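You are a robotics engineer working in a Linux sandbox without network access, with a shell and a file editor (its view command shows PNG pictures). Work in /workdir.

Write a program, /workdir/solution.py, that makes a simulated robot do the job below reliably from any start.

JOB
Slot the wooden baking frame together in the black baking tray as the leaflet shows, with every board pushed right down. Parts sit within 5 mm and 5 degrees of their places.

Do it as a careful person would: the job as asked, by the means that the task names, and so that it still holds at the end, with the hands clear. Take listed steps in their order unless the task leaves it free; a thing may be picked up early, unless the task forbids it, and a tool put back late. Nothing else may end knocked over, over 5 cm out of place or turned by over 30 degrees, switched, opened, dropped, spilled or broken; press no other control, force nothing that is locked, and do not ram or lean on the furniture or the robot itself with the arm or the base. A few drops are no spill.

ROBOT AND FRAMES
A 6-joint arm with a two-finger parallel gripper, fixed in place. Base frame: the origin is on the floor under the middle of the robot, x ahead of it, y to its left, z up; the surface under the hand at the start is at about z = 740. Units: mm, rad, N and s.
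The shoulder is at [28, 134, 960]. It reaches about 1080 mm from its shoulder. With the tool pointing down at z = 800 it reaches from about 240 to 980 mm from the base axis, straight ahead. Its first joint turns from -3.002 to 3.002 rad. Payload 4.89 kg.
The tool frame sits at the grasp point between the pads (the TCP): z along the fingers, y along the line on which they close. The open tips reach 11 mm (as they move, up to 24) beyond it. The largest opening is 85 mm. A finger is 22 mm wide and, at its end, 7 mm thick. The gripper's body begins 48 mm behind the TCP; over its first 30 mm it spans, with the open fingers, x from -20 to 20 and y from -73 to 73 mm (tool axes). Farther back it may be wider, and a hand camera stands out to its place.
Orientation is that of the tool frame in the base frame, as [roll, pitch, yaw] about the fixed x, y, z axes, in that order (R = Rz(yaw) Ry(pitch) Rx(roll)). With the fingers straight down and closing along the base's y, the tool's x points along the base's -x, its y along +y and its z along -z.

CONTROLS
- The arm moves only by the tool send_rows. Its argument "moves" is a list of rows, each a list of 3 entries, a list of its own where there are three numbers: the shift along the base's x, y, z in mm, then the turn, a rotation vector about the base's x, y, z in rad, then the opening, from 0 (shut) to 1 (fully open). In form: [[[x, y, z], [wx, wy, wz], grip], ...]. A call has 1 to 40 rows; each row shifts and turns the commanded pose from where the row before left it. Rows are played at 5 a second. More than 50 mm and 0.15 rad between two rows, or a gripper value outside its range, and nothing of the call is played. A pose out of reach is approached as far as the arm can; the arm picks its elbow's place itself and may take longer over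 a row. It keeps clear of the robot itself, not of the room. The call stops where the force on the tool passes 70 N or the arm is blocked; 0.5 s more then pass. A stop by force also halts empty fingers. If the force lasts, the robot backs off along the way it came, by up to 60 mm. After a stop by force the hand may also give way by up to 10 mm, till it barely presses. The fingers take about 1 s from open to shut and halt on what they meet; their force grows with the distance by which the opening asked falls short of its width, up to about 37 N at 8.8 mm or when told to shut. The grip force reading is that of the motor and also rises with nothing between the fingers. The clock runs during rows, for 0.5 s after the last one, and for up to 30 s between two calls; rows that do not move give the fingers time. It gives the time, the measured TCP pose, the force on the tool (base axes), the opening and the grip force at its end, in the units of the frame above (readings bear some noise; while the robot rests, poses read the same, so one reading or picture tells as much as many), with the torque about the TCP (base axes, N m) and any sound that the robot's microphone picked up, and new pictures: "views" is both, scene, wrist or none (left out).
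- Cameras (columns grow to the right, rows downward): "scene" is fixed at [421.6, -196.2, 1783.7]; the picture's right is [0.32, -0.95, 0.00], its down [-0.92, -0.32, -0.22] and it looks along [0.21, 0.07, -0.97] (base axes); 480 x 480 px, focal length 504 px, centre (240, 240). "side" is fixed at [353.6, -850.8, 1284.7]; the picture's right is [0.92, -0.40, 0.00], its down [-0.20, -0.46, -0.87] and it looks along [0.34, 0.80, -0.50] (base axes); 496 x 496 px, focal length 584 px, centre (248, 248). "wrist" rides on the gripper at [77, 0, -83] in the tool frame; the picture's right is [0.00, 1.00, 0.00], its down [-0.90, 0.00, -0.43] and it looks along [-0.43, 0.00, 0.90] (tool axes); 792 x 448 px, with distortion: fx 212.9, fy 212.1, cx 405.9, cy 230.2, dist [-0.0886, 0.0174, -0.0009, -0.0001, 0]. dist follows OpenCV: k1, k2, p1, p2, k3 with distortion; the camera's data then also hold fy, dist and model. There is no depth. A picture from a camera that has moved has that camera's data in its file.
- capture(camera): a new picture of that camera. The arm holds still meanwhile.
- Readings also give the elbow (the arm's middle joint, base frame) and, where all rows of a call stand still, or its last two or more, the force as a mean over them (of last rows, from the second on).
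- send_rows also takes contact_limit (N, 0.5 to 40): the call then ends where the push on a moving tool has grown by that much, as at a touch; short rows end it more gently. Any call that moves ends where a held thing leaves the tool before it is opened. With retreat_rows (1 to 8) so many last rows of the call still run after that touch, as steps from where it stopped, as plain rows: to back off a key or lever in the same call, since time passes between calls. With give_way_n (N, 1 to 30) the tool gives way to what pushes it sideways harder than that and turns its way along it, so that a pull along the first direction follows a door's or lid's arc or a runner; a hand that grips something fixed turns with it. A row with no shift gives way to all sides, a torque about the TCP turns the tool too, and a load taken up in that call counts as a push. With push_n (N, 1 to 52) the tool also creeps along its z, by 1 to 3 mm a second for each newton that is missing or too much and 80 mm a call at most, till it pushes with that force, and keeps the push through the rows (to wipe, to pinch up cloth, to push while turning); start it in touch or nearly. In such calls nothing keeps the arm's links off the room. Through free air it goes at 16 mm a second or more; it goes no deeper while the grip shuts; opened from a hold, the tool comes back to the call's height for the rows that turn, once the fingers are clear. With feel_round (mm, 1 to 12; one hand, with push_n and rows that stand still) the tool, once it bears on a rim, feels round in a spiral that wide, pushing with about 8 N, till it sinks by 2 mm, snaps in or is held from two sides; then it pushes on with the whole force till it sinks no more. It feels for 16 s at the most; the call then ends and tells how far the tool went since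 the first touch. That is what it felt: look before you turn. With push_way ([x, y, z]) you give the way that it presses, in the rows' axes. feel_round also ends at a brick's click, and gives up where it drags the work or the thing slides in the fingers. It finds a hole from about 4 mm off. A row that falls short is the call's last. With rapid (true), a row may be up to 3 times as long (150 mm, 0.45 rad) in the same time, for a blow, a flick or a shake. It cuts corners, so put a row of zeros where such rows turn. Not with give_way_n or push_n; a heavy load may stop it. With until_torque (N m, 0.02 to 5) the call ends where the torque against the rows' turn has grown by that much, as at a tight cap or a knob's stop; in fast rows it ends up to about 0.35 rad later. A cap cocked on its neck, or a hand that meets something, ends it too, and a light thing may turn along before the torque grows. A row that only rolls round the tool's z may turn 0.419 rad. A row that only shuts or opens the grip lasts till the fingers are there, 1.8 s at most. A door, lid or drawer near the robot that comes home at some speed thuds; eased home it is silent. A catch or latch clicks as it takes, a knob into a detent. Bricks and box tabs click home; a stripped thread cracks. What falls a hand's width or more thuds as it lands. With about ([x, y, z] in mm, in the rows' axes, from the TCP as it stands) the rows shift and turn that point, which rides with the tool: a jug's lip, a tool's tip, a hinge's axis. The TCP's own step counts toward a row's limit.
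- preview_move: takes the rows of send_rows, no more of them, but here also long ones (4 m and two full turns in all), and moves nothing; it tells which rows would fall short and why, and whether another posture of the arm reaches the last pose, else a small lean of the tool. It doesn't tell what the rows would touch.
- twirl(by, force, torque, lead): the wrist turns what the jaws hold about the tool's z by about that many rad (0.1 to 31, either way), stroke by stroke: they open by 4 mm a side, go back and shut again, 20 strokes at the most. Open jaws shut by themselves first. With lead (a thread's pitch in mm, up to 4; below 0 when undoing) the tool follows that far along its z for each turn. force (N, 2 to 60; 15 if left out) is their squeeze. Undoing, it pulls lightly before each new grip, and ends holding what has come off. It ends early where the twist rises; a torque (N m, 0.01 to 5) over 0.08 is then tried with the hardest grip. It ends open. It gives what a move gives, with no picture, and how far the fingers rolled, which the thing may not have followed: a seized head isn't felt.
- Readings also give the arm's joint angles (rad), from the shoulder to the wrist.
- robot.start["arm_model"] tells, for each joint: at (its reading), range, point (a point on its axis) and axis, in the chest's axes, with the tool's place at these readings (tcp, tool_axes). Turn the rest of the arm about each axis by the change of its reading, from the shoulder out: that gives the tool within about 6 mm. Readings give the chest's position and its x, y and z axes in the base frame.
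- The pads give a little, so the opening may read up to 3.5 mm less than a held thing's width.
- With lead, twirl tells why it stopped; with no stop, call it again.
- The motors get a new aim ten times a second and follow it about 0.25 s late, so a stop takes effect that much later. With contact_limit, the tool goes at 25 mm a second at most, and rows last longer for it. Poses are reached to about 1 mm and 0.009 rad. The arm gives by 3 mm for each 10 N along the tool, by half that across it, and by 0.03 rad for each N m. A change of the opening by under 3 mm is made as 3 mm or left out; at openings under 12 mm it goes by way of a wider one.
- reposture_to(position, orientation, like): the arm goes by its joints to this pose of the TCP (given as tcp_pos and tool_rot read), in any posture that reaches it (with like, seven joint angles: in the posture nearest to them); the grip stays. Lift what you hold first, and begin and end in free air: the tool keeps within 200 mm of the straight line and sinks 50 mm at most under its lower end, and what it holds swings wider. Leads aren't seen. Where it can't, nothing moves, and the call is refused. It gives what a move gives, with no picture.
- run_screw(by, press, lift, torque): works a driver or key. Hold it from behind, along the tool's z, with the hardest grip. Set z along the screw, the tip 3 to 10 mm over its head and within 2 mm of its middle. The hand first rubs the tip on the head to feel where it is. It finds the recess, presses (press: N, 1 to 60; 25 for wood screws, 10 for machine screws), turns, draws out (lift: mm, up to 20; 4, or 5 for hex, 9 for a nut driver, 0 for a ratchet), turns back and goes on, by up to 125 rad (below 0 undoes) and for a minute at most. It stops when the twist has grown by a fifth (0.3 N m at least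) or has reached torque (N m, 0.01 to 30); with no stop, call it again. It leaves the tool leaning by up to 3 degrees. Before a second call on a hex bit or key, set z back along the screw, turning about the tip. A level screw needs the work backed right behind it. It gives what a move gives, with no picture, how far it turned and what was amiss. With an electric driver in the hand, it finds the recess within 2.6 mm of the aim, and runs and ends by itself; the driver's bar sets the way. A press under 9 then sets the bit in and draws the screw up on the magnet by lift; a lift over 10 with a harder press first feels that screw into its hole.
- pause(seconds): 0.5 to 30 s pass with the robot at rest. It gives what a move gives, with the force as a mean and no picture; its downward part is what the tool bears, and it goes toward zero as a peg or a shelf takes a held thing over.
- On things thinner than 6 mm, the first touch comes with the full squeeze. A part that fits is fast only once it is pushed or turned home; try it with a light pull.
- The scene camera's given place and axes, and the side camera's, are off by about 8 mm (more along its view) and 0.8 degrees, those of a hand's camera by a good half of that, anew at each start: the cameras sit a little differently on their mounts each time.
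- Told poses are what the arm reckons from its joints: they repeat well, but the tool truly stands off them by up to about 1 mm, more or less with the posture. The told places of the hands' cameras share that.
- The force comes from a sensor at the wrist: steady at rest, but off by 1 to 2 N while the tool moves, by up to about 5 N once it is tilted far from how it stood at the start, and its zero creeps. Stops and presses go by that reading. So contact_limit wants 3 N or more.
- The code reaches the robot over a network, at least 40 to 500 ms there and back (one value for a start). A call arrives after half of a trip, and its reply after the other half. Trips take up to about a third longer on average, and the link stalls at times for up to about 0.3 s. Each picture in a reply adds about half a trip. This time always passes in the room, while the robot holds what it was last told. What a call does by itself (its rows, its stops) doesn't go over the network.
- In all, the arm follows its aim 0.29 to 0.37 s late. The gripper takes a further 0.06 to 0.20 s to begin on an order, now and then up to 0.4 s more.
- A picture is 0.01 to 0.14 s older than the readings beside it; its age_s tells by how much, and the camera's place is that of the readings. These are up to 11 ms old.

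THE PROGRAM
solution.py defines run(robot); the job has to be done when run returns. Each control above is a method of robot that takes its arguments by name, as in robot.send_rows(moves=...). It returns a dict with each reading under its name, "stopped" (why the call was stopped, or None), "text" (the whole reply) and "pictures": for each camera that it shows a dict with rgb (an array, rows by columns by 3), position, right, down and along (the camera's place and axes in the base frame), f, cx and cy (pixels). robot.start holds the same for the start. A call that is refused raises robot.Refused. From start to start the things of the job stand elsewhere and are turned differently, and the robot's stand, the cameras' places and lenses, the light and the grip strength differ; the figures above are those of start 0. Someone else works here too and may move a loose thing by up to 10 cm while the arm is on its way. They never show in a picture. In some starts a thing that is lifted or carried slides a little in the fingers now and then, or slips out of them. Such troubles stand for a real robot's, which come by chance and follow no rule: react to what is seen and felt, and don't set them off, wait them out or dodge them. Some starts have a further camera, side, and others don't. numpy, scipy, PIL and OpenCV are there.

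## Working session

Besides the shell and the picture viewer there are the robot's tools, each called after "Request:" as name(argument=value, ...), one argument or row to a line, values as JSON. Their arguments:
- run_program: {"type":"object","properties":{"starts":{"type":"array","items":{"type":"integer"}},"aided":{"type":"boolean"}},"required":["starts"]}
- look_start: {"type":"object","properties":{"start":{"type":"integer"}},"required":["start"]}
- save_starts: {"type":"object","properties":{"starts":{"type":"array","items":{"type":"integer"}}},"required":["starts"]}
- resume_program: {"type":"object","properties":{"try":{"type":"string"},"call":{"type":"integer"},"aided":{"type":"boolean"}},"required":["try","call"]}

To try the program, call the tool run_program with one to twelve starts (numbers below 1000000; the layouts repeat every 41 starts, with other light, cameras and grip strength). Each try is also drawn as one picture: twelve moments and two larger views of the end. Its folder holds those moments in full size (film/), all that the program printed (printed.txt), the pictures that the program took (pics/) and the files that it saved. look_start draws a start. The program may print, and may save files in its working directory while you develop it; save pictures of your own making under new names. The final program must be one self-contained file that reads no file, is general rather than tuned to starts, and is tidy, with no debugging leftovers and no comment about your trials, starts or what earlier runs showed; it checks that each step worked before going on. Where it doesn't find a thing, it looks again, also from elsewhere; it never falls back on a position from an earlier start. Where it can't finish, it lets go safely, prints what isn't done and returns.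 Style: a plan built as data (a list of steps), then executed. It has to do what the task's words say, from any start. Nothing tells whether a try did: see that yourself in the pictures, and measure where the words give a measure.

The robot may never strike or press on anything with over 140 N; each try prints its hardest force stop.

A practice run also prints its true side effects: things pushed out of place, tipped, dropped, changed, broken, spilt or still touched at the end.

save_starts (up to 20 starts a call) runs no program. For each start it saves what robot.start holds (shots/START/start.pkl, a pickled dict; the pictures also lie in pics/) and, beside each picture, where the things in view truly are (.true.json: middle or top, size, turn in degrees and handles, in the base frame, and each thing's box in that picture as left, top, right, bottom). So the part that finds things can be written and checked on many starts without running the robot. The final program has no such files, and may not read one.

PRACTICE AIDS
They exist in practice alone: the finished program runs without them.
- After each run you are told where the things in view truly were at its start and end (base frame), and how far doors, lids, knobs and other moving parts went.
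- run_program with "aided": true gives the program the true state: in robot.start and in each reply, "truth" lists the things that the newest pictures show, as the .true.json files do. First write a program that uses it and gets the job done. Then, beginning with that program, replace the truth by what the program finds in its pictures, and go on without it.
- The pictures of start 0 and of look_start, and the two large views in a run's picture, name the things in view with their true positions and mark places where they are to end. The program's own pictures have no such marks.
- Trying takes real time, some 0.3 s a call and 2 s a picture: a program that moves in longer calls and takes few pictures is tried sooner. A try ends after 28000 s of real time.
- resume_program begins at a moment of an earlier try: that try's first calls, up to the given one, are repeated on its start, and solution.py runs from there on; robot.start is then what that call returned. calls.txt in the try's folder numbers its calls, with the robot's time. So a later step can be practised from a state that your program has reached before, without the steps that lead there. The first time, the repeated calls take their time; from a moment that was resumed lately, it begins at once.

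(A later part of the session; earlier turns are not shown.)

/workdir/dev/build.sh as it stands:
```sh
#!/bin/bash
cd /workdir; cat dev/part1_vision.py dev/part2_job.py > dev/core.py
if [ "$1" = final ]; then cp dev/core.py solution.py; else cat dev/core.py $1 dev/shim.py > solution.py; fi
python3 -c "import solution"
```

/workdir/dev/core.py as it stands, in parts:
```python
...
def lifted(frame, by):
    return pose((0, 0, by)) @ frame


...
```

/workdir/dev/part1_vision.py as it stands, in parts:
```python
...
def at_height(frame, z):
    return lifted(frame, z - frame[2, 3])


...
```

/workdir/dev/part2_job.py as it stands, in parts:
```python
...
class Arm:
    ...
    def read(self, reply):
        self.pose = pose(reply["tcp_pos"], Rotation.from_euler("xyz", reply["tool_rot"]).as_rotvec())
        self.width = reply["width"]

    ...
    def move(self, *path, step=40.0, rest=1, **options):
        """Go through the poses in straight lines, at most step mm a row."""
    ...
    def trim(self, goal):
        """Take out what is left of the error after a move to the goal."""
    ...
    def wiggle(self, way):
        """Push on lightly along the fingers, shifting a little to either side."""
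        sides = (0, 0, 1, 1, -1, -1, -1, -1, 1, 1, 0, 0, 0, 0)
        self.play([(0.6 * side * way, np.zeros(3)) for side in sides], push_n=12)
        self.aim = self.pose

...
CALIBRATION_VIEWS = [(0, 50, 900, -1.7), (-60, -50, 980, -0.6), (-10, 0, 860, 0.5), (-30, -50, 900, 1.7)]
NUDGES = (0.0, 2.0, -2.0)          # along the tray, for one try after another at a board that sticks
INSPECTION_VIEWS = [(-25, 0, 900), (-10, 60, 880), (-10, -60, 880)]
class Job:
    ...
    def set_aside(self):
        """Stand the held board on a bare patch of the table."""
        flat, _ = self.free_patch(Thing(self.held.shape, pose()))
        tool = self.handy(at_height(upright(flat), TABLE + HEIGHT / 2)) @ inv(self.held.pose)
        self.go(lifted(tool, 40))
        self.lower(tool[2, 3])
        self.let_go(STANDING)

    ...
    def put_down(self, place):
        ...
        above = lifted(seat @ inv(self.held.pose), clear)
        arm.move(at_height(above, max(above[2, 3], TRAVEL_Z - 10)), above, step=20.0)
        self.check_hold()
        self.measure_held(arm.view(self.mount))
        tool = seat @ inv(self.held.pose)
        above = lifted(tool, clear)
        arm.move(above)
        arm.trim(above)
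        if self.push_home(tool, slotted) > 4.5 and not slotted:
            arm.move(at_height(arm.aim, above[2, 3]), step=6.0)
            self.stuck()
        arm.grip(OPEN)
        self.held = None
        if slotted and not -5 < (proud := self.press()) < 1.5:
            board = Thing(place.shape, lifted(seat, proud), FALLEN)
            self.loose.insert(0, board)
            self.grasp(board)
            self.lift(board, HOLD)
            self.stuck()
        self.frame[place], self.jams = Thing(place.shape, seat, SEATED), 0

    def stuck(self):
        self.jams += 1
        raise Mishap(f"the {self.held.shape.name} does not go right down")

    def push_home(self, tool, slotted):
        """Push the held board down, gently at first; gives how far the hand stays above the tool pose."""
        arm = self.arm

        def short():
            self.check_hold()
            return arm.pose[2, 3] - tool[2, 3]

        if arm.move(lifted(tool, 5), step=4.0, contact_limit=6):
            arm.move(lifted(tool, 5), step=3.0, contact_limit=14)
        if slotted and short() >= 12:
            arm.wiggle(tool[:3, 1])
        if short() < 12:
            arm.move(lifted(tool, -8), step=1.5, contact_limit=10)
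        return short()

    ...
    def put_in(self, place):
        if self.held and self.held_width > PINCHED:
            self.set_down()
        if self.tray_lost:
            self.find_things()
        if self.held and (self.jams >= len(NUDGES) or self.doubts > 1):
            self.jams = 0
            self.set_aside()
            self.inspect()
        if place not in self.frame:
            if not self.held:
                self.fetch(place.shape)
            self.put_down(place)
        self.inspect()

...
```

```bash
cd /workdir; sed -n 1,75p dev/part1_vision.py; grep -n "push_n" -B3 -A3 runs/03[4-9]*/log.txt runs/040*/log.txt | grep "push_n" | cut -c1-190
```

```text
"""Slot the wooden baking frame together in the black baking tray.

The fixed camera tells roughly where things are. The hand camera, calibrated on
the tray, then measures each thing by fitting its known edges to the picture.
Lengths are in mm, angles in rad, forces in N; poses are 4 x 4 matrices.
"""
from collections import Counter
from contextlib import suppress
from dataclasses import dataclass
from itertools import chain
from typing import Callable

import cv2
import numpy as np
from scipy.spatial.transform import Rotation

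GAMMA = 2.2
TABLE = 740.0
STAND_TOP, PEG_TOP = TABLE + 6.0, TABLE + 22.0
TRAY_FLOOR = TABLE + 4.0
HEIGHT = 58.0                      # of every board
SLOT_DEPTH, CHAMFER = 29.3, 2.0
RAIL_Y, END_X, DIVIDER_X = 60.0, 132.0, 44.0    # places, from the tray's middle
THICK_SLOT, THIN_SLOT = 15.4, 10.3
BITE = 11.0                        # the TCP grips this far under a board's top


# ---------------------------------------------------------------- geometry

def pose(at=(0, 0, 0), turn=(0, 0, 0)):
    matrix = np.eye(4)
    matrix[:3, :3] = Rotation.from_rotvec(turn).as_matrix()
    matrix[:3, 3] = at
    return matrix


def level(x, y, z, yaw=0.0):
    return pose((x, y, z), (0, 0, yaw))


def lifted(frame, by):
    return pose((0, 0, by)) @ frame


def at_height(frame, z):
    return lifted(frame, z - frame[2, 3])


def apply(frame, points):
    return points @ frame[:3, :3].T + frame[:3, 3]


def turn_of(frame):
    return Rotation.from_matrix(frame[:3, :3]).as_rotvec()


def yaw_of(frame):
    return np.arctan2(frame[1, 0], frame[0, 0])


def wrap(angle, period=2 * np.pi):
    return (angle + period / 2) % period - period / 2


def unit(vectors):
    return vectors / np.linalg.norm(vectors, axis=-1, keepdims=True)


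def apart(a, b):
    return np.linalg.norm(a[:2, 3] - b[:2, 3])


def upright(frame):
    """The frame with its tilt taken out."""
    return level(*frame[:3, 3], yaw_of(frame))
runs/038_start135/log.txt:158:  #104 t219 n14 d[0.0, 0.0, 0.0] {'push_n': 12} -> [739.5, -218.9, 789.4] F [-0.8, 2.5, 11.1] w 14.0  
runs/038_start135/log.txt:192:  #126 t265 n14 d[0.0, 0.0, 0.0] {'push_n': 12} -> [742.7, -39.7, 818.7] F [-2.9, 0.7, 11.3] w 8.8  
runs/038_start135/log.txt:243:  #158 t329 n14 d[0.0, 0.0, 0.0] {'push_n': 12} -> [743.0, -130.5, 811.7] F [0.4, 2.8, 11.6] w 8.8  
runs/038_start136/log.txt:177:  #114 t216 n14 d[0.0, 0.0, 0.0] {'push_n': 12} -> [803.0, -153.0, 790.3] F [-2.4, 1.4, 11.0] w 8.8  
runs/038_start3003/log.txt:207:  #132 t255 n14 d[0.0, 0.0, 0.0] {'push_n': 12} -> [751.8, -97.3, 798.0] F [-3.8, 1.6, 5.1] w 8.8  
runs/039_start135/log.txt:122:  #80 t180 n14 d[0.0, 0.0, 0.0] {'push_n': 12} -> [743.7, 45.2, 812.3] F [1.8, -0.6, 9.9] w 14.0  
runs/039_start135/log.txt:139:  #90 t197 n14 d[0.0, 0.0, 0.0] {'push_n': 12} -> [737.5, 46.5, 834.3] F [0.5, 1.1, 11.1] w 14.0  
runs/039_start135/log.txt:195:  #127 t268 n14 d[0.0, 0.0, 0.0] {'push_n': 12} -> [738.5, -222.7, 811.7] F [0.6, 3.5, 10.7] w 14.0  
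runs/039_start137/log.txt:149:  #98 t210 n14 d[0.0, 0.0, 0.0] {'push_n': 12} -> [780.9, -117.4, 791.2] F [-2.7, 0.2, 10.8] w 14.0  
runs/039_start137/log.txt:227:  #152 t314 n14 d[0.0, 0.0, 0.0] {'push_n': 12} -> [698.4, -85.9, 790.3] F [-3.1, 0.3, 11.0] w 8.8  
runs/039_start138/log.txt:152:  #101 t199 n14 d[0.0, 0.0, 0.0] {'push_n': 12} -> [808.7, -274.2, 790.7] F [-1.1, 3.1, 11.0] w 14.1  
runs/039_start3003/log.txt:150:  #99 t196 n14 d[0.0, 0.0, 0.0] {'push_n': 12} -> [736.8, -184.8, 790.5] F [0.6, 0.5, 0.8] w 14.0  
runs/039_start3003/log.txt:187:  #124 t243 n14 d[0.0, 0.0, 0.0] {'push_n': 12} -> [767.0, -9.6, 789.6] F [-1.0, 0.9, 5.9] w 8.8  
runs/040_start135/log.txt:152:  #98 t222 n14 d[0.0, 0.0, 0.0] {'push_n': 12} -> [739.6, -217.9, 790.2] F [-2.7, 1.7, 11.2] w 14.0  
runs/040_start135/log.txt:226:  #148 t328 n14 d[0.0, 0.0, 0.0] {'push_n': 12} -> [742.9, -131.0, 818.7] F [-3.2, 1.6, 11.3] w 8.8  
runs/040_start139/log.txt:163:  #109 t254 n14 d[0.0, 0.0, 0.0] {'push_n': 12} -> [746.9, -229.4, 789.5] F [-1.1, 0.0, 2.7] w 14.1  
runs/040_start139/log.txt:242:  #164 t376 n14 d[0.0, 0.0, 0.0] {'push_n': 12} -> [757.9, -145.2, 818.8] F [-3.6, 2.0, 11.0] w 8.7  
runs/040_start140/log.txt:106:  #67 t159 n14 d[0.0, 0.0, 0.0] {'push_n': 12} -> [857.8, -39.3, 837.0] F [-1.5, -0.4, 5.3] w 14.0  
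runs/040_start140/log.txt:179:  #116 t273 n14 d[0.0, 0.0, 0.0] {'push_n': 12} -> [788.5, -92.4, 819.0] F [-3.5, 2.4, 11.4] w 8.8  
runs/040_start140/log.txt:224:  #147 t344 n14 d[0.0, 0.0, 0.0] {'push_n': 12} -> [789.3, -93.4, 791.1] F [-4.2, 0.6, 11.4] w 8.8  
runs/040_start140/log.txt:261:  #172 t398 n14 d[0.0, 0.0, 0.0] {'push_n': 12} -> [716.1, -149.3, 818.9] F [-1.7, 2.7, 11.4] w 8.8  
runs/040_start3003/log.txt:217:  #142 t288 n14 d[0.0, 0.0, 0.0] {'push_n': 12} -> [752.4, -98.8, 818.8] F [-1.5, 2.1, 11.3] w 9.1  
runs/040_start3003/log.txt:259:  #170 t360 n14 d[0.0, 0.0, 0.0] {'push_n': 12} -> [751.7, -97.8, 820.4] F [-2.2, 2.6, 11.4] w 8.8  
runs/040_start3003/log.txt:325:  #215 t464 n14 d[0.0, 0.0, 0.0] {'push_n': 12} -> [751.5, -94.2, 820.0] F [-1.8, 2.1, 10.9] w 8.8  
runs/040_start3003/log.txt:388:  #257 t562 n14 d[0.0, 0.0, 0.0] {'push_n': 12} -> [753.6, -86.2, 819.5] F [-2.2, 1.0, 11.5] w 8.8  
runs/040_start3003/log.txt:482:  #313 t691 n14 d[0.0, 0.0, 0.0] {'push_n': 12} -> [752.5, -86.0, 819.3] F [0.2, 1.4, 11.3] w 8.8  
```

```bash
cd /workdir; sed -n 112,150p runs/039_start135/log.txt | cut -c1-200; echo ....; sed -n 190,215p runs/039_start135/log.txt | cut -c1-200
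```

```text
  #72 t165 n4 d[1.2, 2.2, -37.5]  -> [742.0, 44.5, 856.9] F [0.1, 0.1, -1.3] w 14.0  
  #73 capture wrist
     TRUTH end b(741 45 840 y179 t0)
   held (-0.8 -0.1 -0.2 y-0.16 p0.00 r0.00) 0.97
  #74 t167 n2 d[-0.4, 0.1, -0.3]  -> [742.0, 44.5, 857.0] F [0.0, -0.1, -1.5] w 14.0  
  #75 t168 n2 d[0.0, 0.9, 0.0]  -> [741.5, 45.2, 856.7] F [-0.1, 0.1, -1.3] w 14.0  
  #76 t169 n2 d[0.6, 0.0, 0.0]  -> [742.5, 45.7, 856.3] F [-0.1, 0.1, -1.1] w 14.0  
  #77 t171 n2 d[0.0, 0.0, 0.9]  -> [742.6, 45.7, 857.3] F [0.1, -0.1, -1.0] w 14.0  
  #78 t174 n18 d[0.0, 0.0, -61.0] {'contact_limit': 6} -> [742.3, 45.0, 818.3] F [0.3, -0.2, 0.5] w 14.0 STOP in row 13: the force on the tool changed by as much as was asked; t 
  #79 t176 n10 d[-0.2, 0.4, -22.1] {'contact_limit': 14} -> [742.7, 44.8, 817.6] F [0.0, -1.3, 1.1] w 14.0 STOP in row 5: the force on the tool changed by as much as was asked; th 
  #80 t180 n14 d[0.0, 0.0, 0.0] {'push_n': 12} -> [743.7, 45.2, 812.3] F [1.8, -0.6, 9.9] w 14.0  
  #81 t182 n10 d[0.0, 0.0, 44.9]  -> [742.0, 45.8, 851.3] F [0.4, 0.0, -1.6] w 14.0  
  #82 t184 n2 d[1.7, 0.0, 5.9]  -> [744.1, 45.7, 857.2] F [0.0, 0.0, -1.6] w 14.0  
PRINT slot in the first end board: the end board does not go right down
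== put_down ['end board']
  #83 t185 n4 d[-2.4, -1.7, 37.8]  -> [741.9, 44.1, 895.5] F [0.2, 0.3, -1.3] w 14.0  
  #84 capture wrist
     TRUTH end b(742 45 879 y178 t6) long (677 -88 773 y90 t0) long (798 -88 773 y89 t0)
   held (1.2 0.8 7.1 y0.58 p-0.00 r-0.00) 0.79
   tray (739.8 -86.2 747.8 y89.11 p0.00 r-0.00) 0.99 l(-1.6 3.9 0.1 y0.65 p0.01 r0.03)0.85 l(-0.6 2.4 -0.5 y0.10 p0.02 r-0.25)0.82
  #85 t188 n4 d[-4.6, 2.5, -45.1]  -> [736.9, 46.7, 849.8] F [0.1, -0.1, -1.6] w 14.0  
  #86 capture wrist
     TRUTH end b(737 47 834 y179 t6) long (798 -86 773 y89 t0)
   held (2.0 0.6 6.1 y0.47 p-0.00 r-0.00) 0.87
  #87 t190 n2 d[-0.8, 0.2, 1.1]  -> [736.2, 46.3, 851.0] F [0.0, -0.2, -1.2] w 14.0  
  #88 t192 n18 d[0.0, 0.0, -61.0] {'contact_limit': 6} -> [737.1, 46.4, 834.7] F [0.7, -0.2, -0.1] w 14.0 STOP in row 8: the force on the tool changed by as much as was asked; th 
  #89 t194 n17 d[-1.2, -0.2, -44.8] {'contact_limit': 14} -> [737.5, 46.5, 834.5] F [0.8, -0.3, 0.5] w 14.0 STOP in row 5: the force on the tool changed by as much as was asked; th 
  #90 t197 n14 d[0.0, 0.0, 0.0] {'push_n': 12} -> [737.5, 46.5, 834.3] F [0.5, 1.1, 11.1] w 14.0  
  #91 t199 n5 d[0.0, 0.0, 16.6]  -> [736.1, 46.7, 844.6] F [0.4, 0.1, -1.4] w 14.0  
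  #92 t201 n2 d[1.4, 0.0, 6.3]  -> [736.9, 46.2, 851.0] F [0.1, 0.1, -1.2] w 14.0  
  #93 t202 n2 d[0.6, 0.0, 0.0]  -> [737.9, 46.6, 851.2] F [-0.2, -0.2, -1.3] w 14.0  
PRINT slot in the first end board: the end board does not go right down
== put_down ['end board']
  #94 t204 n4 d[0.4, -1.7, 44.1]  -> [739.0, 45.1, 894.9] F [-0.3, 0.3, -1.2] w 14.0  
  #95 capture wrist
     TRUTH end b(740 45 879 y179 t14) long (676 -88 773 y90 t0) long (797 -86 773 y90 t0)
   held (0.4 1.2 11.5 y1.70 p-0.00 r-0.00) 0.68
   tray (739.7 -86.1 747.8 y89.11 p0.00 r-0.00) 0.99 l(-1.5 4.2 0.2 y0.73 p0.01 r0.03)0.84 l(1.1 2.9 -0.6 y0.25 p0.02 r-0.28)0.84
  #96 t206 n4 d[-1.2, -2.2, -49.5]  -> [737.4, 42.8, 847.0] F [-0.2, 0.9, 2.2] w 14.0  
....
   held (-1.0 0.3 -0.8 y-0.02 p0.00 r-0.00) 0.93
  #123 t258 n2 d[-0.4, 0.1, -0.1]  -> [737.0, -223.1, 856.7] F [0.1, 0.4, -1.2] w 14.0  
  #124 t259 n2 d[0.0, 0.0, 1.1]  -> [737.2, -223.0, 857.5] F [0.1, 0.4, -1.4] w 14.0  
  #125 t262 n18 d[0.0, 0.0, -61.0] {'contact_limit': 6} -> [736.9, -222.1, 817.0] F [-0.2, 0.5, -1.3] w 14.0 STOP in row 14: the force on the tool changed by as much as was asked; t 
  #126 t265 n9 d[-0.2, -0.8, -20.2] {'contact_limit': 14} -> [738.3, -222.8, 812.7] F [0.6, 1.7, 0.5] w 14.0 STOP in row 6: the force on the tool changed by as much as was asked; th 
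  #127 t268 n14 d[0.0, 0.0, 0.0] {'push_n': 12} -> [738.5, -222.7, 811.7] F [0.6, 3.5, 10.7] w 14.0  
  #128 t271 n10 d[0.0, 0.0, 46.1]  -> [736.5, -223.2, 853.1] F [-0.5, 0.0, -1.1] w 14.0  
  #129 t272 n2 d[2.0, 0.0, 4.7]  -> [739.0, -222.8, 857.8] F [-0.3, 0.2, -1.5] w 14.0  
PRINT slot in the second end board: the end board does not go right down
== put_down ['end board']
  #130 t274 n4 d[-2.7, 2.4, 37.2]  -> [736.3, -220.5, 894.6] F [-0.1, -0.1, -1.3] w 14.0  
  #131 capture wrist
     TRUTH end b(736 -220 877 y-180 t4) end b(739 42 773 y179 t0) long (676 -89 773 y89 t0) long (797 -90 773 y89 t0)
   held (0.8 0.8 3.5 y0.13 p-0.00 r-0.00) 0.9
   tray (739.0 -86.7 747.8 y89.17 p0.00 r-0.00) 0.99 l(-2.9 3.5 0.4 y-0.06 p0.04 r0.07)0.95 l(-2.5 2.4 -0.4 y-0.03 p0.04 r-0.41)0.91 e(2.5 2.3 -0.1 y-0.20 p-0.01 r0.10)0.82
  #132 t276 n4 d[-2.6, 0.1, -41.5]  -> [733.0, -221.0, 853.5] F [-0.2, 0.3, -1.0] w 14.0  
  #133 capture wrist
     TRUTH end b(733 -220 837 y179 t4)
   held (1.2 0.9 4.3 y0.10 p-0.00 r-0.00) 0.87
  #134 t278 n2 d[-0.3, -0.1, -0.8]  -> [733.0, -220.9, 852.5] F [-0.4, 0.2, -1.1] w 14.0  
  #135 t280 n2 d[0.0, 0.6, 0.0]  -> [733.1, -219.9, 852.9] F [0.0, 0.2, -1.1] w 14.0  
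  #136 t283 n18 d[0.0, 0.0, -61.0] {'contact_limit': 6} -> [734.0, -220.4, 816.7] F [0.1, -0.4, -0.5] w 14.0 STOP in row 13: the force on the tool changed by as much as was asked; t 
  #137 t286 n11 d[-1.2, 0.1, -25.0] {'contact_limit': 14} -> [733.3, -220.6, 796.2] F [2.7, -0.4, 9.0] w 14.0  
  #138 t288 n11 d[0.0, 0.0, -13.0] {'contact_limit': 10} -> [733.0, -220.6, 795.0] F [0.3, -0.1, 0.1] w 14.0 STOP in row 6: the force on the tool changed by as much as was asked; th 
  #139 t291 n12 d[0.0, 0.0, 57.7]  -> [732.7, -220.4, 852.8] F [0.1, 0.2, -5.1] w 14.3  
  #140 t293 n2 d[0.0, 0.0, 0.0]  -> [732.7, -220.4, 852.7] F [0.3, 0.1, -5.4] w 14.3  
```

```bash
cd /workdir; python3 - <<'E'
p='dev/part2_job.py'; s=open(p).read()
def rep(a,b):
    global s
    assert s.count(a)==1,(a,s.count(a)); s=s.replace(a,b)
rep('''        if self.push_home(tool, slotted) > 4.5 and not slotted:
            arm.move(at_height(arm.aim, above[2, 3]), step=6.0)
            self.stuck()
''','''        if self.push_home(tool, slotted) > (ENGAGED if slotted else 4.5):
            above = at_height(arm.aim, above[2, 3])
            arm.move(above, step=6.0)
            arm.trim(above)
            self.stuck()
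''')
rep('''    def stuck(self):
        self.jams += 1
''','''    def stuck(self):
        """Sticking twists a board in the fingers, so it has to be taken afresh."""
        self.jams, self.doubts = self.jams + 1, PATIENCE
''')
rep('''        if slotted and short() >= 12:
            arm.wiggle(tool[:3, 1])
        if short() < 12:
''','''        if slotted and short() > ENGAGED:
            arm.wiggle(tool[:3, 1])
        if short() <= ENGAGED:
''')
rep('''        if self.held and (self.jams >= len(NUDGES) or self.doubts > 1):
            self.jams = 0
            self.set_aside()
''','''        if self.held and self.doubts >= PATIENCE:
            self.set_aside()
''')
rep('''NUDGES = (0.0, 2.0, -2.0) ''','''ENGAGED = 12.0                     # a cross board no higher than this over its seat is well into the slots
PATIENCE = 2                       # after so many failed looks a board is set aside and taken afresh
NUDGES = (0.0, 2.0, -2.0) ''')
open(p,'w').write(s)
E
cat > dev/skew.py <<'E'


# practice only: aim the cross boards badly at first
_pd0 = Job.put_down
def _pd(job, place):
    global NUDGES
    k = len(job.frame)
    NUDGES = ((0, 0, 3.2, -2.6, 2.4, -4.5)[k], 0.0, 2.0, -2.0)
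    _pd0(job, place)
Job.put_down = _pd
E
dev/build.sh dev/skew.py; grep -n "def sight_held" -A28 dev/part1_vision.py
```

```text
551:def sight_held(view, held, others):
552-    """Where the held board is, be it as before or slid in the fingers; None if the picture does not tell."""
553-    sure = {}
554-    for in_hand, reaches in ((held.pose, (3, 3, 2.5)), (HOLD, (10, 6, 4, 2.5))):
555-        thing = Thing(held.shape, view.tool @ in_hand, IN_HAND, contrast=0.03)
556-        fit([view], [thing], others, reaches=reaches)
557-        sure[thing] = fit_lengthwise(view, thing, others, 12)
558-    best = max(sure, key=lambda thing: thing.score * thing.matches)
559-    return best if sure[best] and best.score > 0.5 else None
```

Request:
run_program(
  starts=[135,140,3003,139],
  aided=true,
)

```text
start 135: the program ran to its end; ended at 551 s after 256 calls; force stops 0; side effects: none; picture: runs/041_start135/film.png
truly, at the start (base frame, mm): black baking tray middle [740.0, -87.0, 748.0], turned -91.0 degrees; long board middle [721.0, 268.0, 775.0], turned 26.0 degrees; end board middle [734.0, -426.0, 775.0], turned -121.0 degrees; thin divider middle [680.0, -393.0, 775.0], turned -121.0 degrees; long board middle [749.0, 211.0, 775.0], turned 26.0 degrees; end board middle [844.0, -492.0, 775.0], turned -121.0 degrees; thin divider middle [789.0, -459.0, 775.0], turned -121.0 degrees; drying stand middle [735.0, 239.0, 751.0], turned 26.0 degrees
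truly, at the end (base frame, mm): black baking tray middle [741.0, -87.0, 748.0], turned -91.0 degrees; long board middle [802.0, -87.0, 773.0], turned 89.0 degrees; end board middle [740.0, -219.0, 773.0], turned 179.0 degrees; thin divider middle [742.0, -131.0, 773.0], turned 179.0 degrees; long board middle [682.0, -86.0, 773.0], turned 89.0 degrees; end board middle [744.0, 45.0, 773.0], turned 179.0 degrees; thin divider middle [743.0, -43.0, 773.0], turned 179.0 degrees; baking frame leaflet middle [1044.0, -129.0, 873.0], turned -85.0 degrees; drying stand middle [735.0, 239.0, 751.0], turned 26.0 degrees; drying stand middle [757.0, -440.0, 751.0], turned -121.0 degrees
slot in the first end board: the end board does not go right down
slot in the second end board: the end board does not go right down
slot in the second divider: the thin divider does not go right down
The frame stands in the tray, with every board right down.

start 140: the program ran to its end; ended at 470 s after 208 calls; force stops 0; side effects: none; picture: runs/041_start140/film.png
truly, at the start (base frame, mm): black baking tray middle [751.0, -120.0, 748.0], turned -143.0 degrees; long board middle [785.0, 209.0, 775.0], turned -9.0 degrees; end board middle [678.0, -445.0, 775.0], turned -104.0 degrees; thin divider middle [616.0, -429.0, 775.0], turned -104.0 degrees; long board middle [775.0, 146.0, 775.0], turned -9.0 degrees; end board middle [802.0, -476.0, 775.0], turned -104.0 degrees; thin divider middle [740.0, -460.0, 775.0], turned -104.0 degrees
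truly, at the end (base frame, mm): black baking tray middle [750.0, -120.0, 748.0], turned -143.0 degrees; long board middle [715.0, -74.0, 773.0], turned 37.0 degrees; end board middle [645.0, -202.0, 773.0], turned -53.0 degrees; thin divider middle [716.0, -149.0, 773.0], turned 127.0 degrees; long board middle [787.0, -170.0, 773.0], turned 37.0 degrees; end board middle [856.0, -42.0, 773.0], turned 127.0 degrees; thin divider middle [786.0, -95.0, 773.0], turned -53.0 degrees; baking frame leaflet middle [1087.0, -61.0, 873.0], turned -85.0 degrees; drying stand middle [709.0, -453.0, 751.0], turned -104.0 degrees; drying stand middle [780.0, 178.0, 751.0], turned -9.0 degrees
slot in the first end board: the end board does not go right down
slot in the second divider: the thin divider does not go right down
The frame stands in the tray, with every board right down.

start 3003: the program ran to its end; ended at 411 s after 208 calls; force stops 0; side effects: none; picture: runs/041_start3003/film.png
truly, at the start (base frame, mm): black baking tray middle [757.0, -53.0, 748.0], turned -99.0 degrees; long board middle [828.0, 297.0, 775.0], turned 8.0 degrees; end board middle [752.0, -405.0, 775.0], turned -75.0 degrees; thin divider middle [690.0, -421.0, 775.0], turned -75.0 degrees; long board middle [836.0, 233.0, 775.0], turned 8.0 degrees; end board middle [876.0, -372.0, 775.0], turned -75.0 degrees; thin divider middle [814.0, -388.0, 775.0], turned -75.0 degrees; drying stand middle [783.0, -397.0, 751.0], turned -75.0 degrees
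truly, at the end (base frame, mm): black baking tray middle [757.0, -53.0, 748.0], turned -99.0 degrees; long board middle [700.0, -46.0, 773.0], turned 81.0 degrees; end board middle [739.0, -185.0, 773.0], turned -9.0 degrees; thin divider middle [753.0, -98.0, 773.0], turned -8.0 degrees; long board middle [819.0, -63.0, 773.0], turned 81.0 degrees; end board middle [780.0, 76.0, 773.0], turned -9.0 degrees; thin divider middle [766.0, -11.0, 773.0], turned -9.0 degrees; baking frame leaflet middle [1122.0, 49.0, 873.0], turned -88.0 degrees; drying stand middle [832.0, 265.0, 751.0], turned 8.0 degrees; drying stand middle [783.0, -397.0, 751.0], turned -75.0 degrees
slot in the first end board: the end board does not go right down
slot in the second divider: the thin divider does not go right down
The frame stands in the tray, with every board right down.

start 139: the program ran to its end; ended at 517 s after 223 calls; force stops 0; side effects: none; picture: runs/041_start139/film.png
truly, at the start (base frame, mm): black baking tray middle [760.0, -97.0, 748.0], turned -97.0 degrees; long board middle [785.0, 267.0, 775.0], turned 4.0 degrees; end board middle [731.0, -458.0, 775.0], turned -81.0 degrees; thin divider middle [668.0, -467.0, 775.0], turned -81.0 degrees; long board middle [790.0, 203.0, 775.0], turned 4.0 degrees; end board middle [858.0, -438.0, 775.0], turned -81.0 degrees; thin divider middle [795.0, -448.0, 775.0], turned -81.0 degrees
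truly, at the end (base frame, mm): black baking tray middle [760.0, -97.0, 748.0], turned -97.0 degrees; long board middle [701.0, -89.0, 773.0], turned 83.0 degrees; end board middle [744.0, -228.0, 773.0], turned -7.0 degrees; thin divider middle [756.0, -140.0, 773.0], turned -7.0 degrees; long board middle [820.0, -104.0, 773.0], turned 83.0 degrees; end board middle [776.0, 34.0, 773.0], turned 173.0 degrees; thin divider middle [766.0, -52.0, 773.0], turned -7.0 degrees; baking frame leaflet middle [1150.0, -133.0, 873.0], turned -93.0 degrees; drying stand middle [788.0, 235.0, 751.0], turned 4.0 degrees; drying stand middle [761.0, -453.0, 751.0], turned -81.0 degrees
slot in the first end board: the end board does not go right down
slot in the second divider: the thin divider does not go right down
The frame stands in the tray, with every board right down.
```

```bash
cd /workdir; grep -h "'contact_limit': 20" runs/041*/log.txt | sed 's/.*-> //' | cut -c1-70; cat > dev/proud.py <<'E'


# practice only: let go early, and report one press as proud
_ph0, _pr0, _N = Job.push_home, Job.press, Counter()
def _ph(job, tool, slotted):
    return _ph0(job, lifted(tool, 17) if slotted else tool, False) if slotted else _ph0(job, tool, slotted)
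def _pr(job):
    r = _pr0(job); _N[len(job.frame)] += 1
    return 3.0 if len(job.frame) in (3, 5) and _N[len(job.frame)] == 1 else r
Job.push_home, Job.press = _ph, _pr
E
dev/build.sh dev/proud.py
```

```text
[743.2, 43.8, 826.0] F [-0.3, 0.2, 0.2] w 0.0 STOP in row 15: the forc
[738.2, -221.2, 826.0] F [-0.3, 0.6, 1.1] w 0.0 STOP in row 15: the fo
[742.2, -42.4, 826.0] F [-0.1, 0.3, 0.6] w 0.0 STOP in row 13: the for
[740.4, -131.9, 825.9] F [0.0, 0.0, 1.6] w 0.0 STOP in row 13: the for
[777.3, 33.6, 825.9] F [-0.9, -0.2, 2.6] w 0.0 STOP in row 16: the for
[743.6, -230.9, 825.9] F [-0.3, 0.6, 1.3] w 0.0 STOP in row 15: the fo
[766.0, -51.9, 825.8] F [-0.6, 0.5, 0.4] w 0.0 STOP in row 15: the for
[756.1, -140.2, 825.8] F [-1.1, 0.9, 1.0] w 0.0 STOP in row 15: the fo
[855.0, -40.5, 825.5] F [-1.2, 0.2, 2.1] w 0.0 STOP in row 16: the for
[641.1, -201.7, 825.5] F [-0.5, 0.5, 0.5] w 0.0 STOP in row 16: the fo
[786.0, -94.5, 825.4] F [-1.1, 0.1, 1.7] w 0.0 STOP in row 15: the for
[716.3, -149.1, 825.7] F [-1.5, 0.9, 0.7] w 0.0 STOP in row 16: the fo
[776.2, 77.4, 825.2] F [0.7, 0.3, 2.8] w 0.0 STOP in row 15: the force
[735.8, -186.0, 825.1] F [0.1, 0.3, 1.8] w 0.0 STOP in row 15: the for
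[765.4, -9.7, 825.3] F [0.4, 0.8, 1.5] w 0.0 STOP in row 15: the force
[752.7, -97.5, 825.2] F [-1.3, 1.6, 2.8] w 0.0 STOP in row 15: the for
```

Request:
run_program(
  starts=[141,142,143],
  aided=true,
)

```text
start 141: the program ran to its end; ended at 1047 s after 443 calls; force stops 0; side effects: none; picture: runs/042_start141/film.png
truly, at the start (base frame, mm): black baking tray middle [725.0, -48.0, 748.0], turned -105.0 degrees; long board middle [857.0, 284.0, 775.0], turned -1.0 degrees; end board middle [759.0, -389.0, 775.0], turned -70.0 degrees; thin divider middle [699.0, -411.0, 775.0], turned -70.0 degrees; long board middle [855.0, 220.0, 775.0], turned -1.0 degrees; end board middle [879.0, -346.0, 775.0], turned -70.0 degrees; thin divider middle [819.0, -368.0, 775.0], turned -70.0 degrees
truly, at the end (base frame, mm): black baking tray middle [725.0, -48.0, 748.0], turned -105.0 degrees; long board middle [669.0, -35.0, 773.0], turned 75.0 degrees; end board middle [692.0, -178.0, 773.0], turned -16.0 degrees; thin divider middle [716.0, -93.0, 773.0], turned -15.0 degrees; long board middle [785.0, -66.0, 773.0], turned 75.0 degrees; end board middle [761.0, 77.0, 773.0], turned -16.0 degrees; thin divider middle [738.0, -8.0, 773.0], turned -16.0 degrees; baking frame leaflet middle [1096.0, -81.0, 873.0], turned -85.0 degrees; drying stand middle [789.0, -379.0, 751.0], turned -70.0 degrees; drying stand middle [856.0, 252.0, 751.0], turned -1.0 degrees
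slot in the second end board: the end board does not go right down
slot in the second divider: the thin divider is not under the hand
slot in the second divider: the fingers met something above the thin divider
slot in the second divider: the thin divider is not under the hand
slot in the second divider: the fingers met something above the thin divider
slot in the second divider: the fingers met something above the thin divider
slot in the second divider: no thin divider is to be found
slot in the second divider: the fingers met something above the thin divider
slot in the second divider: the fingers met something above the thin divider
slot in the second divider: no thin divider is to be found
slot in the second divider: no thin divider is to be found
The frame stands in the tray, with every board right down.

start 142: the program ran to its end; ended at 1763 s after 623 calls; force stops 0; side effects: none; picture: runs/042_start142/film.png
truly, at the start (base frame, mm): black baking tray middle [771.0, -35.0, 748.0], turned 13.0 degrees; long board middle [807.0, 317.0, 775.0], turned -22.0 degrees; end board middle [703.0, -338.0, 775.0], turned -74.0 degrees; thin divider middle [641.0, -355.0, 775.0], turned -74.0 degrees; long board middle [783.0, 258.0, 775.0], turned -22.0 degrees; end board middle [826.0, -303.0, 775.0], turned -74.0 degrees; thin divider middle [764.0, -320.0, 775.0], turned -74.0 degrees
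truly, at the end (base frame, mm): black baking tray middle [771.0, -35.0, 748.0], turned 13.0 degrees; long board middle [757.0, 23.0, 773.0], turned 14.0 degrees; end board middle [645.0, -66.0, 797.0], turned 104.0 degrees; thin divider middle [641.0, -355.0, 775.0], turned -74.0 degrees; long board middle [786.0, -93.0, 773.0], turned 13.0 degrees; end board middle [899.0, -4.0, 773.0], turned -76.0 degrees; thin divider middle [764.0, -320.0, 775.0], turned -74.0 degrees; baking frame leaflet middle [1114.0, -49.0, 873.0], turned -88.0 degrees; drying stand middle [795.0, 289.0, 751.0], turned -22.0 degrees
slot in the second end board: the end board does not go right down
slot in the second end board: the end board is not under the hand
slot in the second end board: no end board is to be found
slot in the second end board: no end board is to be found
slot in the second end board: no end board is to be found
slot in the second end board: no end board is to be found
slot in the second end board: no end board is to be found
slot in the second end board: no end board is to be found
slot in the second end board: no end board is to be found
slot in the second end board: no end board is to be found
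slot in the second end board: no end board is to be found
slot in the second end board: no end board is to be found
slot in the second end board: no end board is to be found
slot in the second end board: the end board is out of reach
Not done: slot in the second end board; slot in the first divider; slot in the second divider; take the hand away

start 143: the program ran to its end; ended at 532 s after 240 calls; force stops 0; side effects: none; picture: runs/042_start143/film.png
truly, at the start (base frame, mm): black baking tray middle [825.0, -79.0, 748.0], turned 35.0 degrees; long board middle [807.0, 240.0, 775.0], turned 6.0 degrees; end board middle [741.0, -459.0, 775.0], turned -77.0 degrees; thin divider middle [678.0, -473.0, 775.0], turned -77.0 degrees; long board middle [814.0, 176.0, 775.0], turned 6.0 degrees; end board middle [866.0, -430.0, 775.0], turned -77.0 degrees; thin divider middle [803.0, -445.0, 775.0], turned -77.0 degrees
truly, at the end (base frame, mm): black baking tray middle [825.0, -79.0, 748.0], turned 35.0 degrees; long board middle [794.0, -30.0, 773.0], turned 35.0 degrees; end board middle [720.0, -155.0, 773.0], turned 126.0 degrees; thin divider middle [793.0, -105.0, 773.0], turned 125.0 degrees; long board middle [863.0, -128.0, 773.0], turned 35.0 degrees; end board middle [935.0, -2.0, 773.0], turned -54.0 degrees; thin divider middle [864.0, -53.0, 773.0], turned -54.0 degrees; baking frame leaflet middle [1151.0, 5.0, 873.0], turned -89.0 degrees; drying stand middle [811.0, 208.0, 751.0], turned 6.0 degrees; drying stand middle [770.0, -452.0, 751.0], turned -77.0 degrees
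slot in the second end board: the end board does not go right down
slot in the second divider: the thin divider does not go right down
The frame stands in the tray, with every board right down.
```

```bash
cd /workdir; grep -n "contact_limit': 20" runs/042_start142/log.txt | cut -c1-140; n=$(grep -n "contact_limit': 20" runs/042_start142/log.txt | sed -n 2p | cut -d: -f1); sed -n "$((n-8)),$((n+75))p" runs/042_start142/log.txt | sed "s/{'contact_limit': \([0-9]*\)}/cl\1/; s/the force on the tool changed.*//" | cut -c1-170
```

```text
112:  #73 t162 n20 d[0.0, 0.0, -35.5] {'contact_limit': 20} -> [897.3, -4.1, 824.7] F [-3.0, 0.4, 14.8] w 0.0  
149:  #98 t214 n20 d[0.0, 0.0, -35.8] {'contact_limit': 20} -> [640.5, -64.8, 825.0] F [0.4, 0.4, 1.1] w 0.0 STOP in row 20: the force on th
209:  #139 t302 n30 d[0.0, 0.0, -54.3] {'contact_limit': 20} -> [645.4, -64.2, 843.0] F [-0.8, 0.3, 1.9] w 0.0 STOP in row 21: the force on 
  #90 t193 n2 d[0.0, -1.0, 0.7]  -> [638.8, -64.8, 858.3] F [0.4, 0.4, -0.9] w 14.0  
  #91 t195 n2 d[0.8, 0.0, 0.0]  -> [640.2, -64.8, 858.4] F [-0.2, 0.2, -1.1] w 14.0  
  #92 t196 n2 d[0.0, 0.0, -0.6]  -> [640.0, -65.0, 857.4] F [0.1, 0.3, -0.8] w 14.0  
  #93 t200 n13 d[0.0, 0.0, -44.0] cl6 -> [640.2, -64.6, 813.7] F [-0.2, 0.6, -0.5] w 14.0  
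  #94 t203 n11 d[0.0, 0.0, -13.0] cl10 -> [640.2, -64.9, 800.9] F [0.9, 0.1, -0.6] w 14.0  
  #95 t205 n4 d[0.0, 0.0, 0.0]  -> [640.2, -64.8, 800.9] F [0.7, 0.2, 0.0] w 38.5  
  #96 t207 n6 d[0.0, 0.0, 51.0]  -> [640.1, -65.0, 852.6] F [0.1, -0.2, -1.2] w 38.5  
  #97 t210 n4 d[0.0, 0.0, 0.0]  -> [640.1, -65.0, 852.6] F [0.1, -0.1, -1.2] w 0.0  
  #98 t214 n20 d[0.0, 0.0, -35.8] cl20 -> [640.5, -64.8, 825.0] F [0.4, 0.4, 1.1] w 0.0 STOP in row 20: 
  #99 t216 n2 d[-0.9, 0.1, 26.8]  -> [640.4, -64.6, 850.9] F [0.0, 0.4, -0.2] w 0.0  
  #100 t218 n5 d[1.4, 0.1, -16.8]  -> [641.3, -64.8, 834.3] F [-0.2, -0.2, -0.2] w 38.2  
  #101 capture wrist
     TRUTH end b(641 -67 773 y-76 t0) long (755 22 773 y13 t0)
  #102 t220 n2 d[0.5, 0.9, -0.2] cl10 -> [641.9, -64.0, 834.6] F [0.1, 0.0, 0.3] w 38.2  
  #103 t223 n11 d[0.0, 0.0, -41.0] cl6 -> [642.2, -64.0, 793.0] F [0.3, 0.1, -0.4] w 38.2  
  #104 t225 n4 d[0.0, 0.0, 0.0]  -> [642.2, -64.0, 793.0] F [0.3, -0.0, -0.3] w 14.0  
   grasped (641.5 -63.8 775.8 y-75.49 p0.00 r0.00)
  #105 t227 n4 d[0.0, 0.0, 25.0]  -> [642.2, -64.0, 817.8] F [-0.1, 0.0, -1.6] w 14.0  
PRINT slot in the second end board: the end board does not go right down
== set_aside []
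  #106 t233 n23 d[22.4, 398.3, 331.2]  -> [664.4, 335.0, 1148.2] F [0.4, -0.8, -1.4] w 14.0  
  #107 capture wrist
     TRUTH end b(666 335 1129 y0 t0) end b(899 -4 773 y-76 t1) long (786 -93 773 y13 t0)
   patch (622.9 172.5 747.0 y-90.00 p0.00 r90.00) 90.0 -1
  #108 t239 n19 d[-41.0, -162.0, -323.0]  -> [623.5, 172.4, 826.1] F [0.7, -0.3, -0.1] w 14.0  
== lower ['']
  #109 t242 n9 d[0.0, 0.0, -34.0] cl6 -> [623.8, 172.6, 792.4] F [0.3, -0.1, -0.6] w 14.0  
  #110 t244 n8 d[0.0, 0.0, -9.0] cl4 -> [624.0, 172.5, 789.0] F [0.5, -0.5, 0.0] w 14.0 STOP in row 6: 
  #111 t246 n4 d[0.0, 0.0, 0.0]  -> [624.0, 172.5, 789.0] F [0.7, -0.3, -0.2] w 38.5  
  #112 t248 n7 d[-0.1, 0.1, 41.0]  -> [623.5, 172.3, 830.2] F [0.3, -0.2, -0.9] w 38.5  
  #113 t252 n11 d[134.7, -155.2, 70.0]  -> [758.5, 16.6, 899.2] F [0.5, -0.5, 0.2] w 38.5  
  #114 capture wrist
     TRUTH end b(625 174 769 y90 t0)
   tray (770.7 -33.5 747.8 y13.50 p-0.00 r0.00) 0.99 l(-0.5 -0.2 -0.1 y-0.00 p0.01 r0.11)0.61 l(1.0 -0.6 -0.2 y0.00 p-0.02 r-0.58)0.78 e(-0.2 -1.0 0.0 y0.72 p0.00 r-0.01)
== fetch ['end board']
  #115 t255 n11 d[-134.6, 232.1, 60.0]  -> [624.1, 249.2, 960.0] F [0.3, -1.0, -0.1] w 38.5  
  #116 capture wrist
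   sight_again 0.0s
   sight_standing 0.4s e(624.3 175.5 768.8 y89.85 p0.00 r0.00)0.98
  #117 t258 n7 d[0.2, -73.9, -132.2]  -> [624.0, 175.4, 827.7] F [-0.2, 0.3, 0.3] w 38.5  
  #118 capture wrist
  #119 t260 n2 d[0.1, -0.4, 0.1] cl10 -> [624.0, 175.5, 827.9] F [-0.3, -0.1, -0.1] w 38.5  
  #120 t262 n2 d[0.0, 0.0, 0.0]  -> [624.9, 174.9, 827.8] F [-0.6, -0.2, 0.1] w 38.5  
  #121 t263 n2 d[0.0, 0.0, 0.0]  -> [624.5, 174.9, 827.7] F [-0.1, 0.0, 0.0] w 38.5  
  #122 t264 n2 d[0.0, 0.0, 0.0]  -> [624.5, 174.8, 827.8] F [0.0, 0.0, 0.3] w 38.5  
  #123 t268 n11 d[-0.0, 0.0, -41.0] cl6 -> [624.4, 175.0, 786.6] F [0.6, 0.1, -0.1] w 38.5  
  #124 t270 n4 d[0.0, 0.0, 0.0]  -> [624.4, 174.9, 786.7] F [0.4, 0.0, 0.3] w 14.0  
   grasped (624.4 175.1 769.0 y89.84 p0.02 r0.00)
  #125 t272 n4 d[0.0, 0.0, 25.0]  -> [624.0, 174.8, 811.3] F [-0.1, 0.2, -1.2] w 14.0  
== put_down ['end board']
  #126 t276 n15 d[18.3, -239.8, 83.0]  -> [642.2, -65.1, 894.8] F [0.5, -0.3, -1.3] w 14.0  
  #127 capture wrist
     TRUTH end b(643 -66 877 y104 t1)
   held (-0.1 -0.8 -0.1 y0.06 p0.00 r0.00) 0.96
   tray (770.8 -33.7 747.8 y13.52 p-0.00 r0.00) 0.98 l(0.3 0.3 0.1 y-0.05 p0.03 r0.11)0.60 l(2.1 -0.6 -0.0 y-0.00 p0.00 r-0.58)0.83 e(-0.0 -1.7 0.2 y0.64 p0.01 r0.03)0.79
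  #128 t278 n4 d[2.0, 0.7, -37.9]  -> [644.3, -64.5, 856.6] F [0.4, 0.4, -0.9] w 14.0  
  #129 capture wrist
     TRUTH end b(645 -65 839 y104 t1)
   held (-0.0 -0.6 -0.2 y0.02 p0.00 r0.00) 0.96
  #130 t280 n2 d[0.3, -0.1, 0.1]  -> [644.3, -64.5, 856.6] F [0.2, -0.4, -1.1] w 14.0  
  #131 t282 n2 d[0.7, 0.0, 0.0]  -> [645.3, -65.1, 856.2] F [0.3, -0.3, -1.3] w 14.0  
  #132 t283 n2 d[0.0, 1.1, 1.0]  -> [644.9, -63.4, 857.1] F [0.0, -0.4, -1.0] w 14.0  
  #133 t286 n13 d[0.0, 0.0, -44.0] cl6 -> [645.3, -63.8, 819.3] F [0.3, -0.8, 0.9] w 14.0 STOP in row 13: 
  #134 t288 n5 d[-0.3, -0.2, -6.1] cl14 -> [645.4, -63.8, 819.3] F [0.5, -0.5, 1.1] w 14.0 STOP in row 5: 
  #135 t290 n15 d[-0.4, -0.2, -19.1] cl10 -> [645.4, -63.8, 819.3] F [0.5, -0.3, 1.0] w 14.0 STOP in row 5: 
  #136 t292 n4 d[0.0, 0.0, 0.0]  -> [645.3, -63.8, 819.3] F [-0.3, -0.3, 0.5] w 38.5  
  #137 t295 n6 d[0.0, 0.0, 51.0]  -> [645.3, -63.9, 870.3] F [-0.3, -0.6, -0.7] w 38.5  
  #138 t297 n4 d[0.0, 0.0, 0.0]  -> [645.4, -63.9, 870.3] F [-0.3, -0.6, -0.5] w 0.0  
  #139 t302 n30 d[0.0, 0.0, -54.3] cl20 -> [645.4, -64.2, 843.0] F [-0.8, 0.3, 1.9] w 0.0 STOP in row 21: 
  #140 t303 n2 d[0.0, 0.4, 27.3]  -> [645.3, -63.4, 869.4] F [0.1, -0.7, -0.5] w 0.0  
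  #141 t305 n5 d[0.2, -0.1, -21.3]  -> [645.6, -63.6, 848.6] F [0.0, 0.2, 0.4] w 38.2  
  #142 capture wrist
     TRUTH end b(645 -66 797 y104 t27) end b(899 -4 773 y-76 t0) long (757 23 773 y14 t0)
PRINT slot in the second end board: the end board is not under the hand
== fetch ['end board']
  #143 t308 n7 d[-19.2, 74.6, 111.0]  -> [626.8, 11.0, 959.3] F [0.1, 0.0, -0.6] w 38.2  
  #144 capture wrist
   sight_again 0.0s
   sight_standing 0.5s
   maybe_fallen 11.0s e(640.7 -63.6 790.6 y-73.48 p0.00 r30.00)0.98 e(631.6 -41.0 747.0 y-75.32 p0.00 r90.00)0.90 e(633.6 -33.9 760.6 y-76.71 p0.00 r60.00)0.88 e(648.0 -1
  #145 t324 n15 d[105.2, -109.9, -60.0]  -> [732.0, -99.3, 899.5] F [-0.5, 0.1, -0.2] w 38.2  
  #146 capture wrist
  #147 t327 n5 d[-34.1, 115.0, 0.0]  -> [698.0, 15.3, 899.6] F [0.3, -0.7, 0.5] w 38.2  
  #148 capture wrist
```

```bash
cd /workdir; n=$(grep -n "contact_limit': 20" runs/042_start141/log.txt | sed -n 5p | cut -d: -f1); sed -n "$((n-2)),$((n+50))p" runs/042_start141/log.txt | sed "s/{'contact_limit': \([0-9]*\)}/cl\1/; s/the force on the tool changed.*//" | cut -c1-170
```

```text
  #182 t358 n6 d[0.0, 0.0, 51.0]  -> [716.7, -89.3, 853.9] F [0.8, 0.2, -0.4] w 38.1  
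  #183 t360 n4 d[0.0, 0.0, 0.0]  -> [716.8, -89.3, 853.9] F [0.6, -0.1, -0.3] w 0.0  
  #184 t365 n21 d[0.0, 0.0, -37.1] cl20 -> [717.0, -89.9, 825.8] F [0.6, 0.2, 0.6] w 0.0 STOP in row 21: 
  #185 t366 n2 d[-0.2, 0.1, 27.3]  -> [717.1, -89.7, 852.4] F [0.3, 0.1, -0.1] w 0.0  
  #186 t368 n5 d[-1.5, -0.0, -18.1]  -> [715.7, -89.8, 834.3] F [0.3, -0.2, 0.4] w 38.1  
  #187 capture wrist
     TRUTH end b(693 -174 773 y-15 t0) long (670 -31 773 y75 t0) thin (717 -89 773 y-16 t0)
PRINT slot in the second divider: the thin divider is not under the hand
== fetch ['thin divider']
  #188 t370 n7 d[74.2, -20.6, 125.0]  -> [789.8, -110.6, 959.7] F [0.2, -0.1, -0.2] w 38.1  
  #189 capture wrist
   sight_again 0.0s
   sight_standing 0.0s
   maybe_fallen 5.7s t(717.3 -90.1 769.0 y-16.26 p0.00 r0.00)0.96 t(716.6 -90.0 791.0 y-15.97 p0.00 r0.00)0.96 t(719.5 -99.2 767.4 y-15.76 p0.00 r30.00)0.64 t(779.9 -120.
  #190 t380 n15 d[7.0, 77.4, -60.0]  -> [796.9, -33.6, 899.6] F [0.4, -0.1, 0.2] w 38.1  
  #191 capture wrist
  #192 t382 n5 d[-115.2, 33.6, 0.0]  -> [682.0, 0.3, 899.7] F [0.3, -0.3, 0.3] w 38.1  
  #193 capture wrist
   sight_fallen 1.2s t(716.6 -89.5 774.5 y-15.20 p-0.22 r0.35)0.53
== stand_up ['thin divider']
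  #194 t386 n13 d[-15.8, 245.8, 250.0]  -> [665.8, 246.0, 1149.6] F [0.1, -0.4, -0.1] w 38.1  
  #195 capture wrist
   patch (656.5 388.4 744.5 y45.00 p0.00 r90.00) 45.0 -1
== lay_flat ['thin divider', '']
== take_by ['', 'thin divider', '']
   pinch w22 [646.  -48.1 811. ] [-0.18 -0.68 -0.71]
  #196 t393 n20 d[-12.1, -266.6, -279.8]  -> [653.6, -20.2, 869.5] F [1.3, 0.2, -0.7] w 29.9  
  #197 t396 n5 d[0.0, 0.0, -30.0] cl10 -> [653.9, -20.2, 839.9] F [1.7, -0.1, -1.1] w 29.9  
  #198 t398 n11 d[-7.4, -27.8, -29.2] cl6 -> [650.8, -34.7, 825.7] F [1.7, -0.6, 0.1] w 29.9 STOP in row 8: 
  #199 t399 n5 d[2.6, 14.5, 14.5]  -> [652.5, -19.6, 839.5] F [1.6, 0.1, -1.4] w 29.9  
PRINT slot in the second divider: the fingers met something above the thin divider
== fetch ['thin divider']
  #200 t404 n19 d[137.5, -89.4, 119.8]  -> [790.5, -109.6, 959.3] F [0.0, 0.1, 0.3] w 38.1  
  #201 capture wrist
     TRUTH end b(693 -176 773 y-15 t0) end b(762 79 773 y-15 t0) long (670 -33 773 y75 t0) thin (716 -90 773 y-14 t0) thin (739 -6 773 y-15 t0)
   sight_again 0.0s
   sight_standing 0.0s
   maybe_fallen 5.5s t(717.5 -92.1 769.0 y-12.84 p0.00 r0.00)0.96 t(688.4 -196.1 767.4 y-13.65 p0.00 r30.00)0.96 t(716.4 -90.9 791.0 y-13.20 p0.00 r0.00)0.96 t(612.8 -168
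  #202 t413 n15 d[-149.0, -44.2, -60.0]  -> [641.2, -153.6, 900.1] F [0.6, 0.2, 0.1] w 38.1  
  #203 capture wrist
  #204 t415 n5 d[117.0, -26.7, 0.0]  -> [758.8, -180.3, 899.7] F [0.0, 0.1, 0.5] w 38.1  
  #205 capture wrist
   sight_fallen 1.0s t(715.8 -91.7 773.3 y-14.18 p-0.30 r0.52)0.60
  #206 t421 n17 d[-43.2, 89.4, -67.7]  -> [715.1, -90.5, 832.3] F [0.2, 0.1, 0.7] w 38.1  
  #207 capture wrist
  #208 t422 n2 d[-1.7, 0.8, 0.0] cl10 -> [713.1, -89.7, 832.4] F [0.5, -0.5, 0.5] w 38.1  
  #209 t423 n2 d[0.9, 0.0, 0.0]  -> [714.1, -89.6, 832.5] F [0.4, -0.2, 0.3] w 38.1  
  #210 t424 n2 d[0.0, -0.6, 0.0]  -> [714.3, -90.9, 832.6] F [0.6, 0.2, 0.0] w 38.1  
  #211 t425 n2 d[0.0, 0.7, 0.0]  -> [714.0, -89.6, 832.4] F [0.5, 0.3, -0.1] w 38.1  
  #212 t428 n11 d[0.1, -0.4, -41.0] cl6 -> [714.3, -89.7, 790.8] F [0.2, 0.1, 0.5] w 38.1  
  #213 t430 n4 d[0.0, 0.0, 0.0]  -> [714.2, -89.8, 790.9] F [0.4, -0.3, 0.5] w 8.8  
   grasped (714.2 -90.8 773.4 y-14.29 p0.31 r-0.52)
  #214 t432 n4 d[0.0, 0.0, 25.0]  -> [714.1, -90.0, 815.9] F [0.7, 0.1, -0.8] w 8.8  
```

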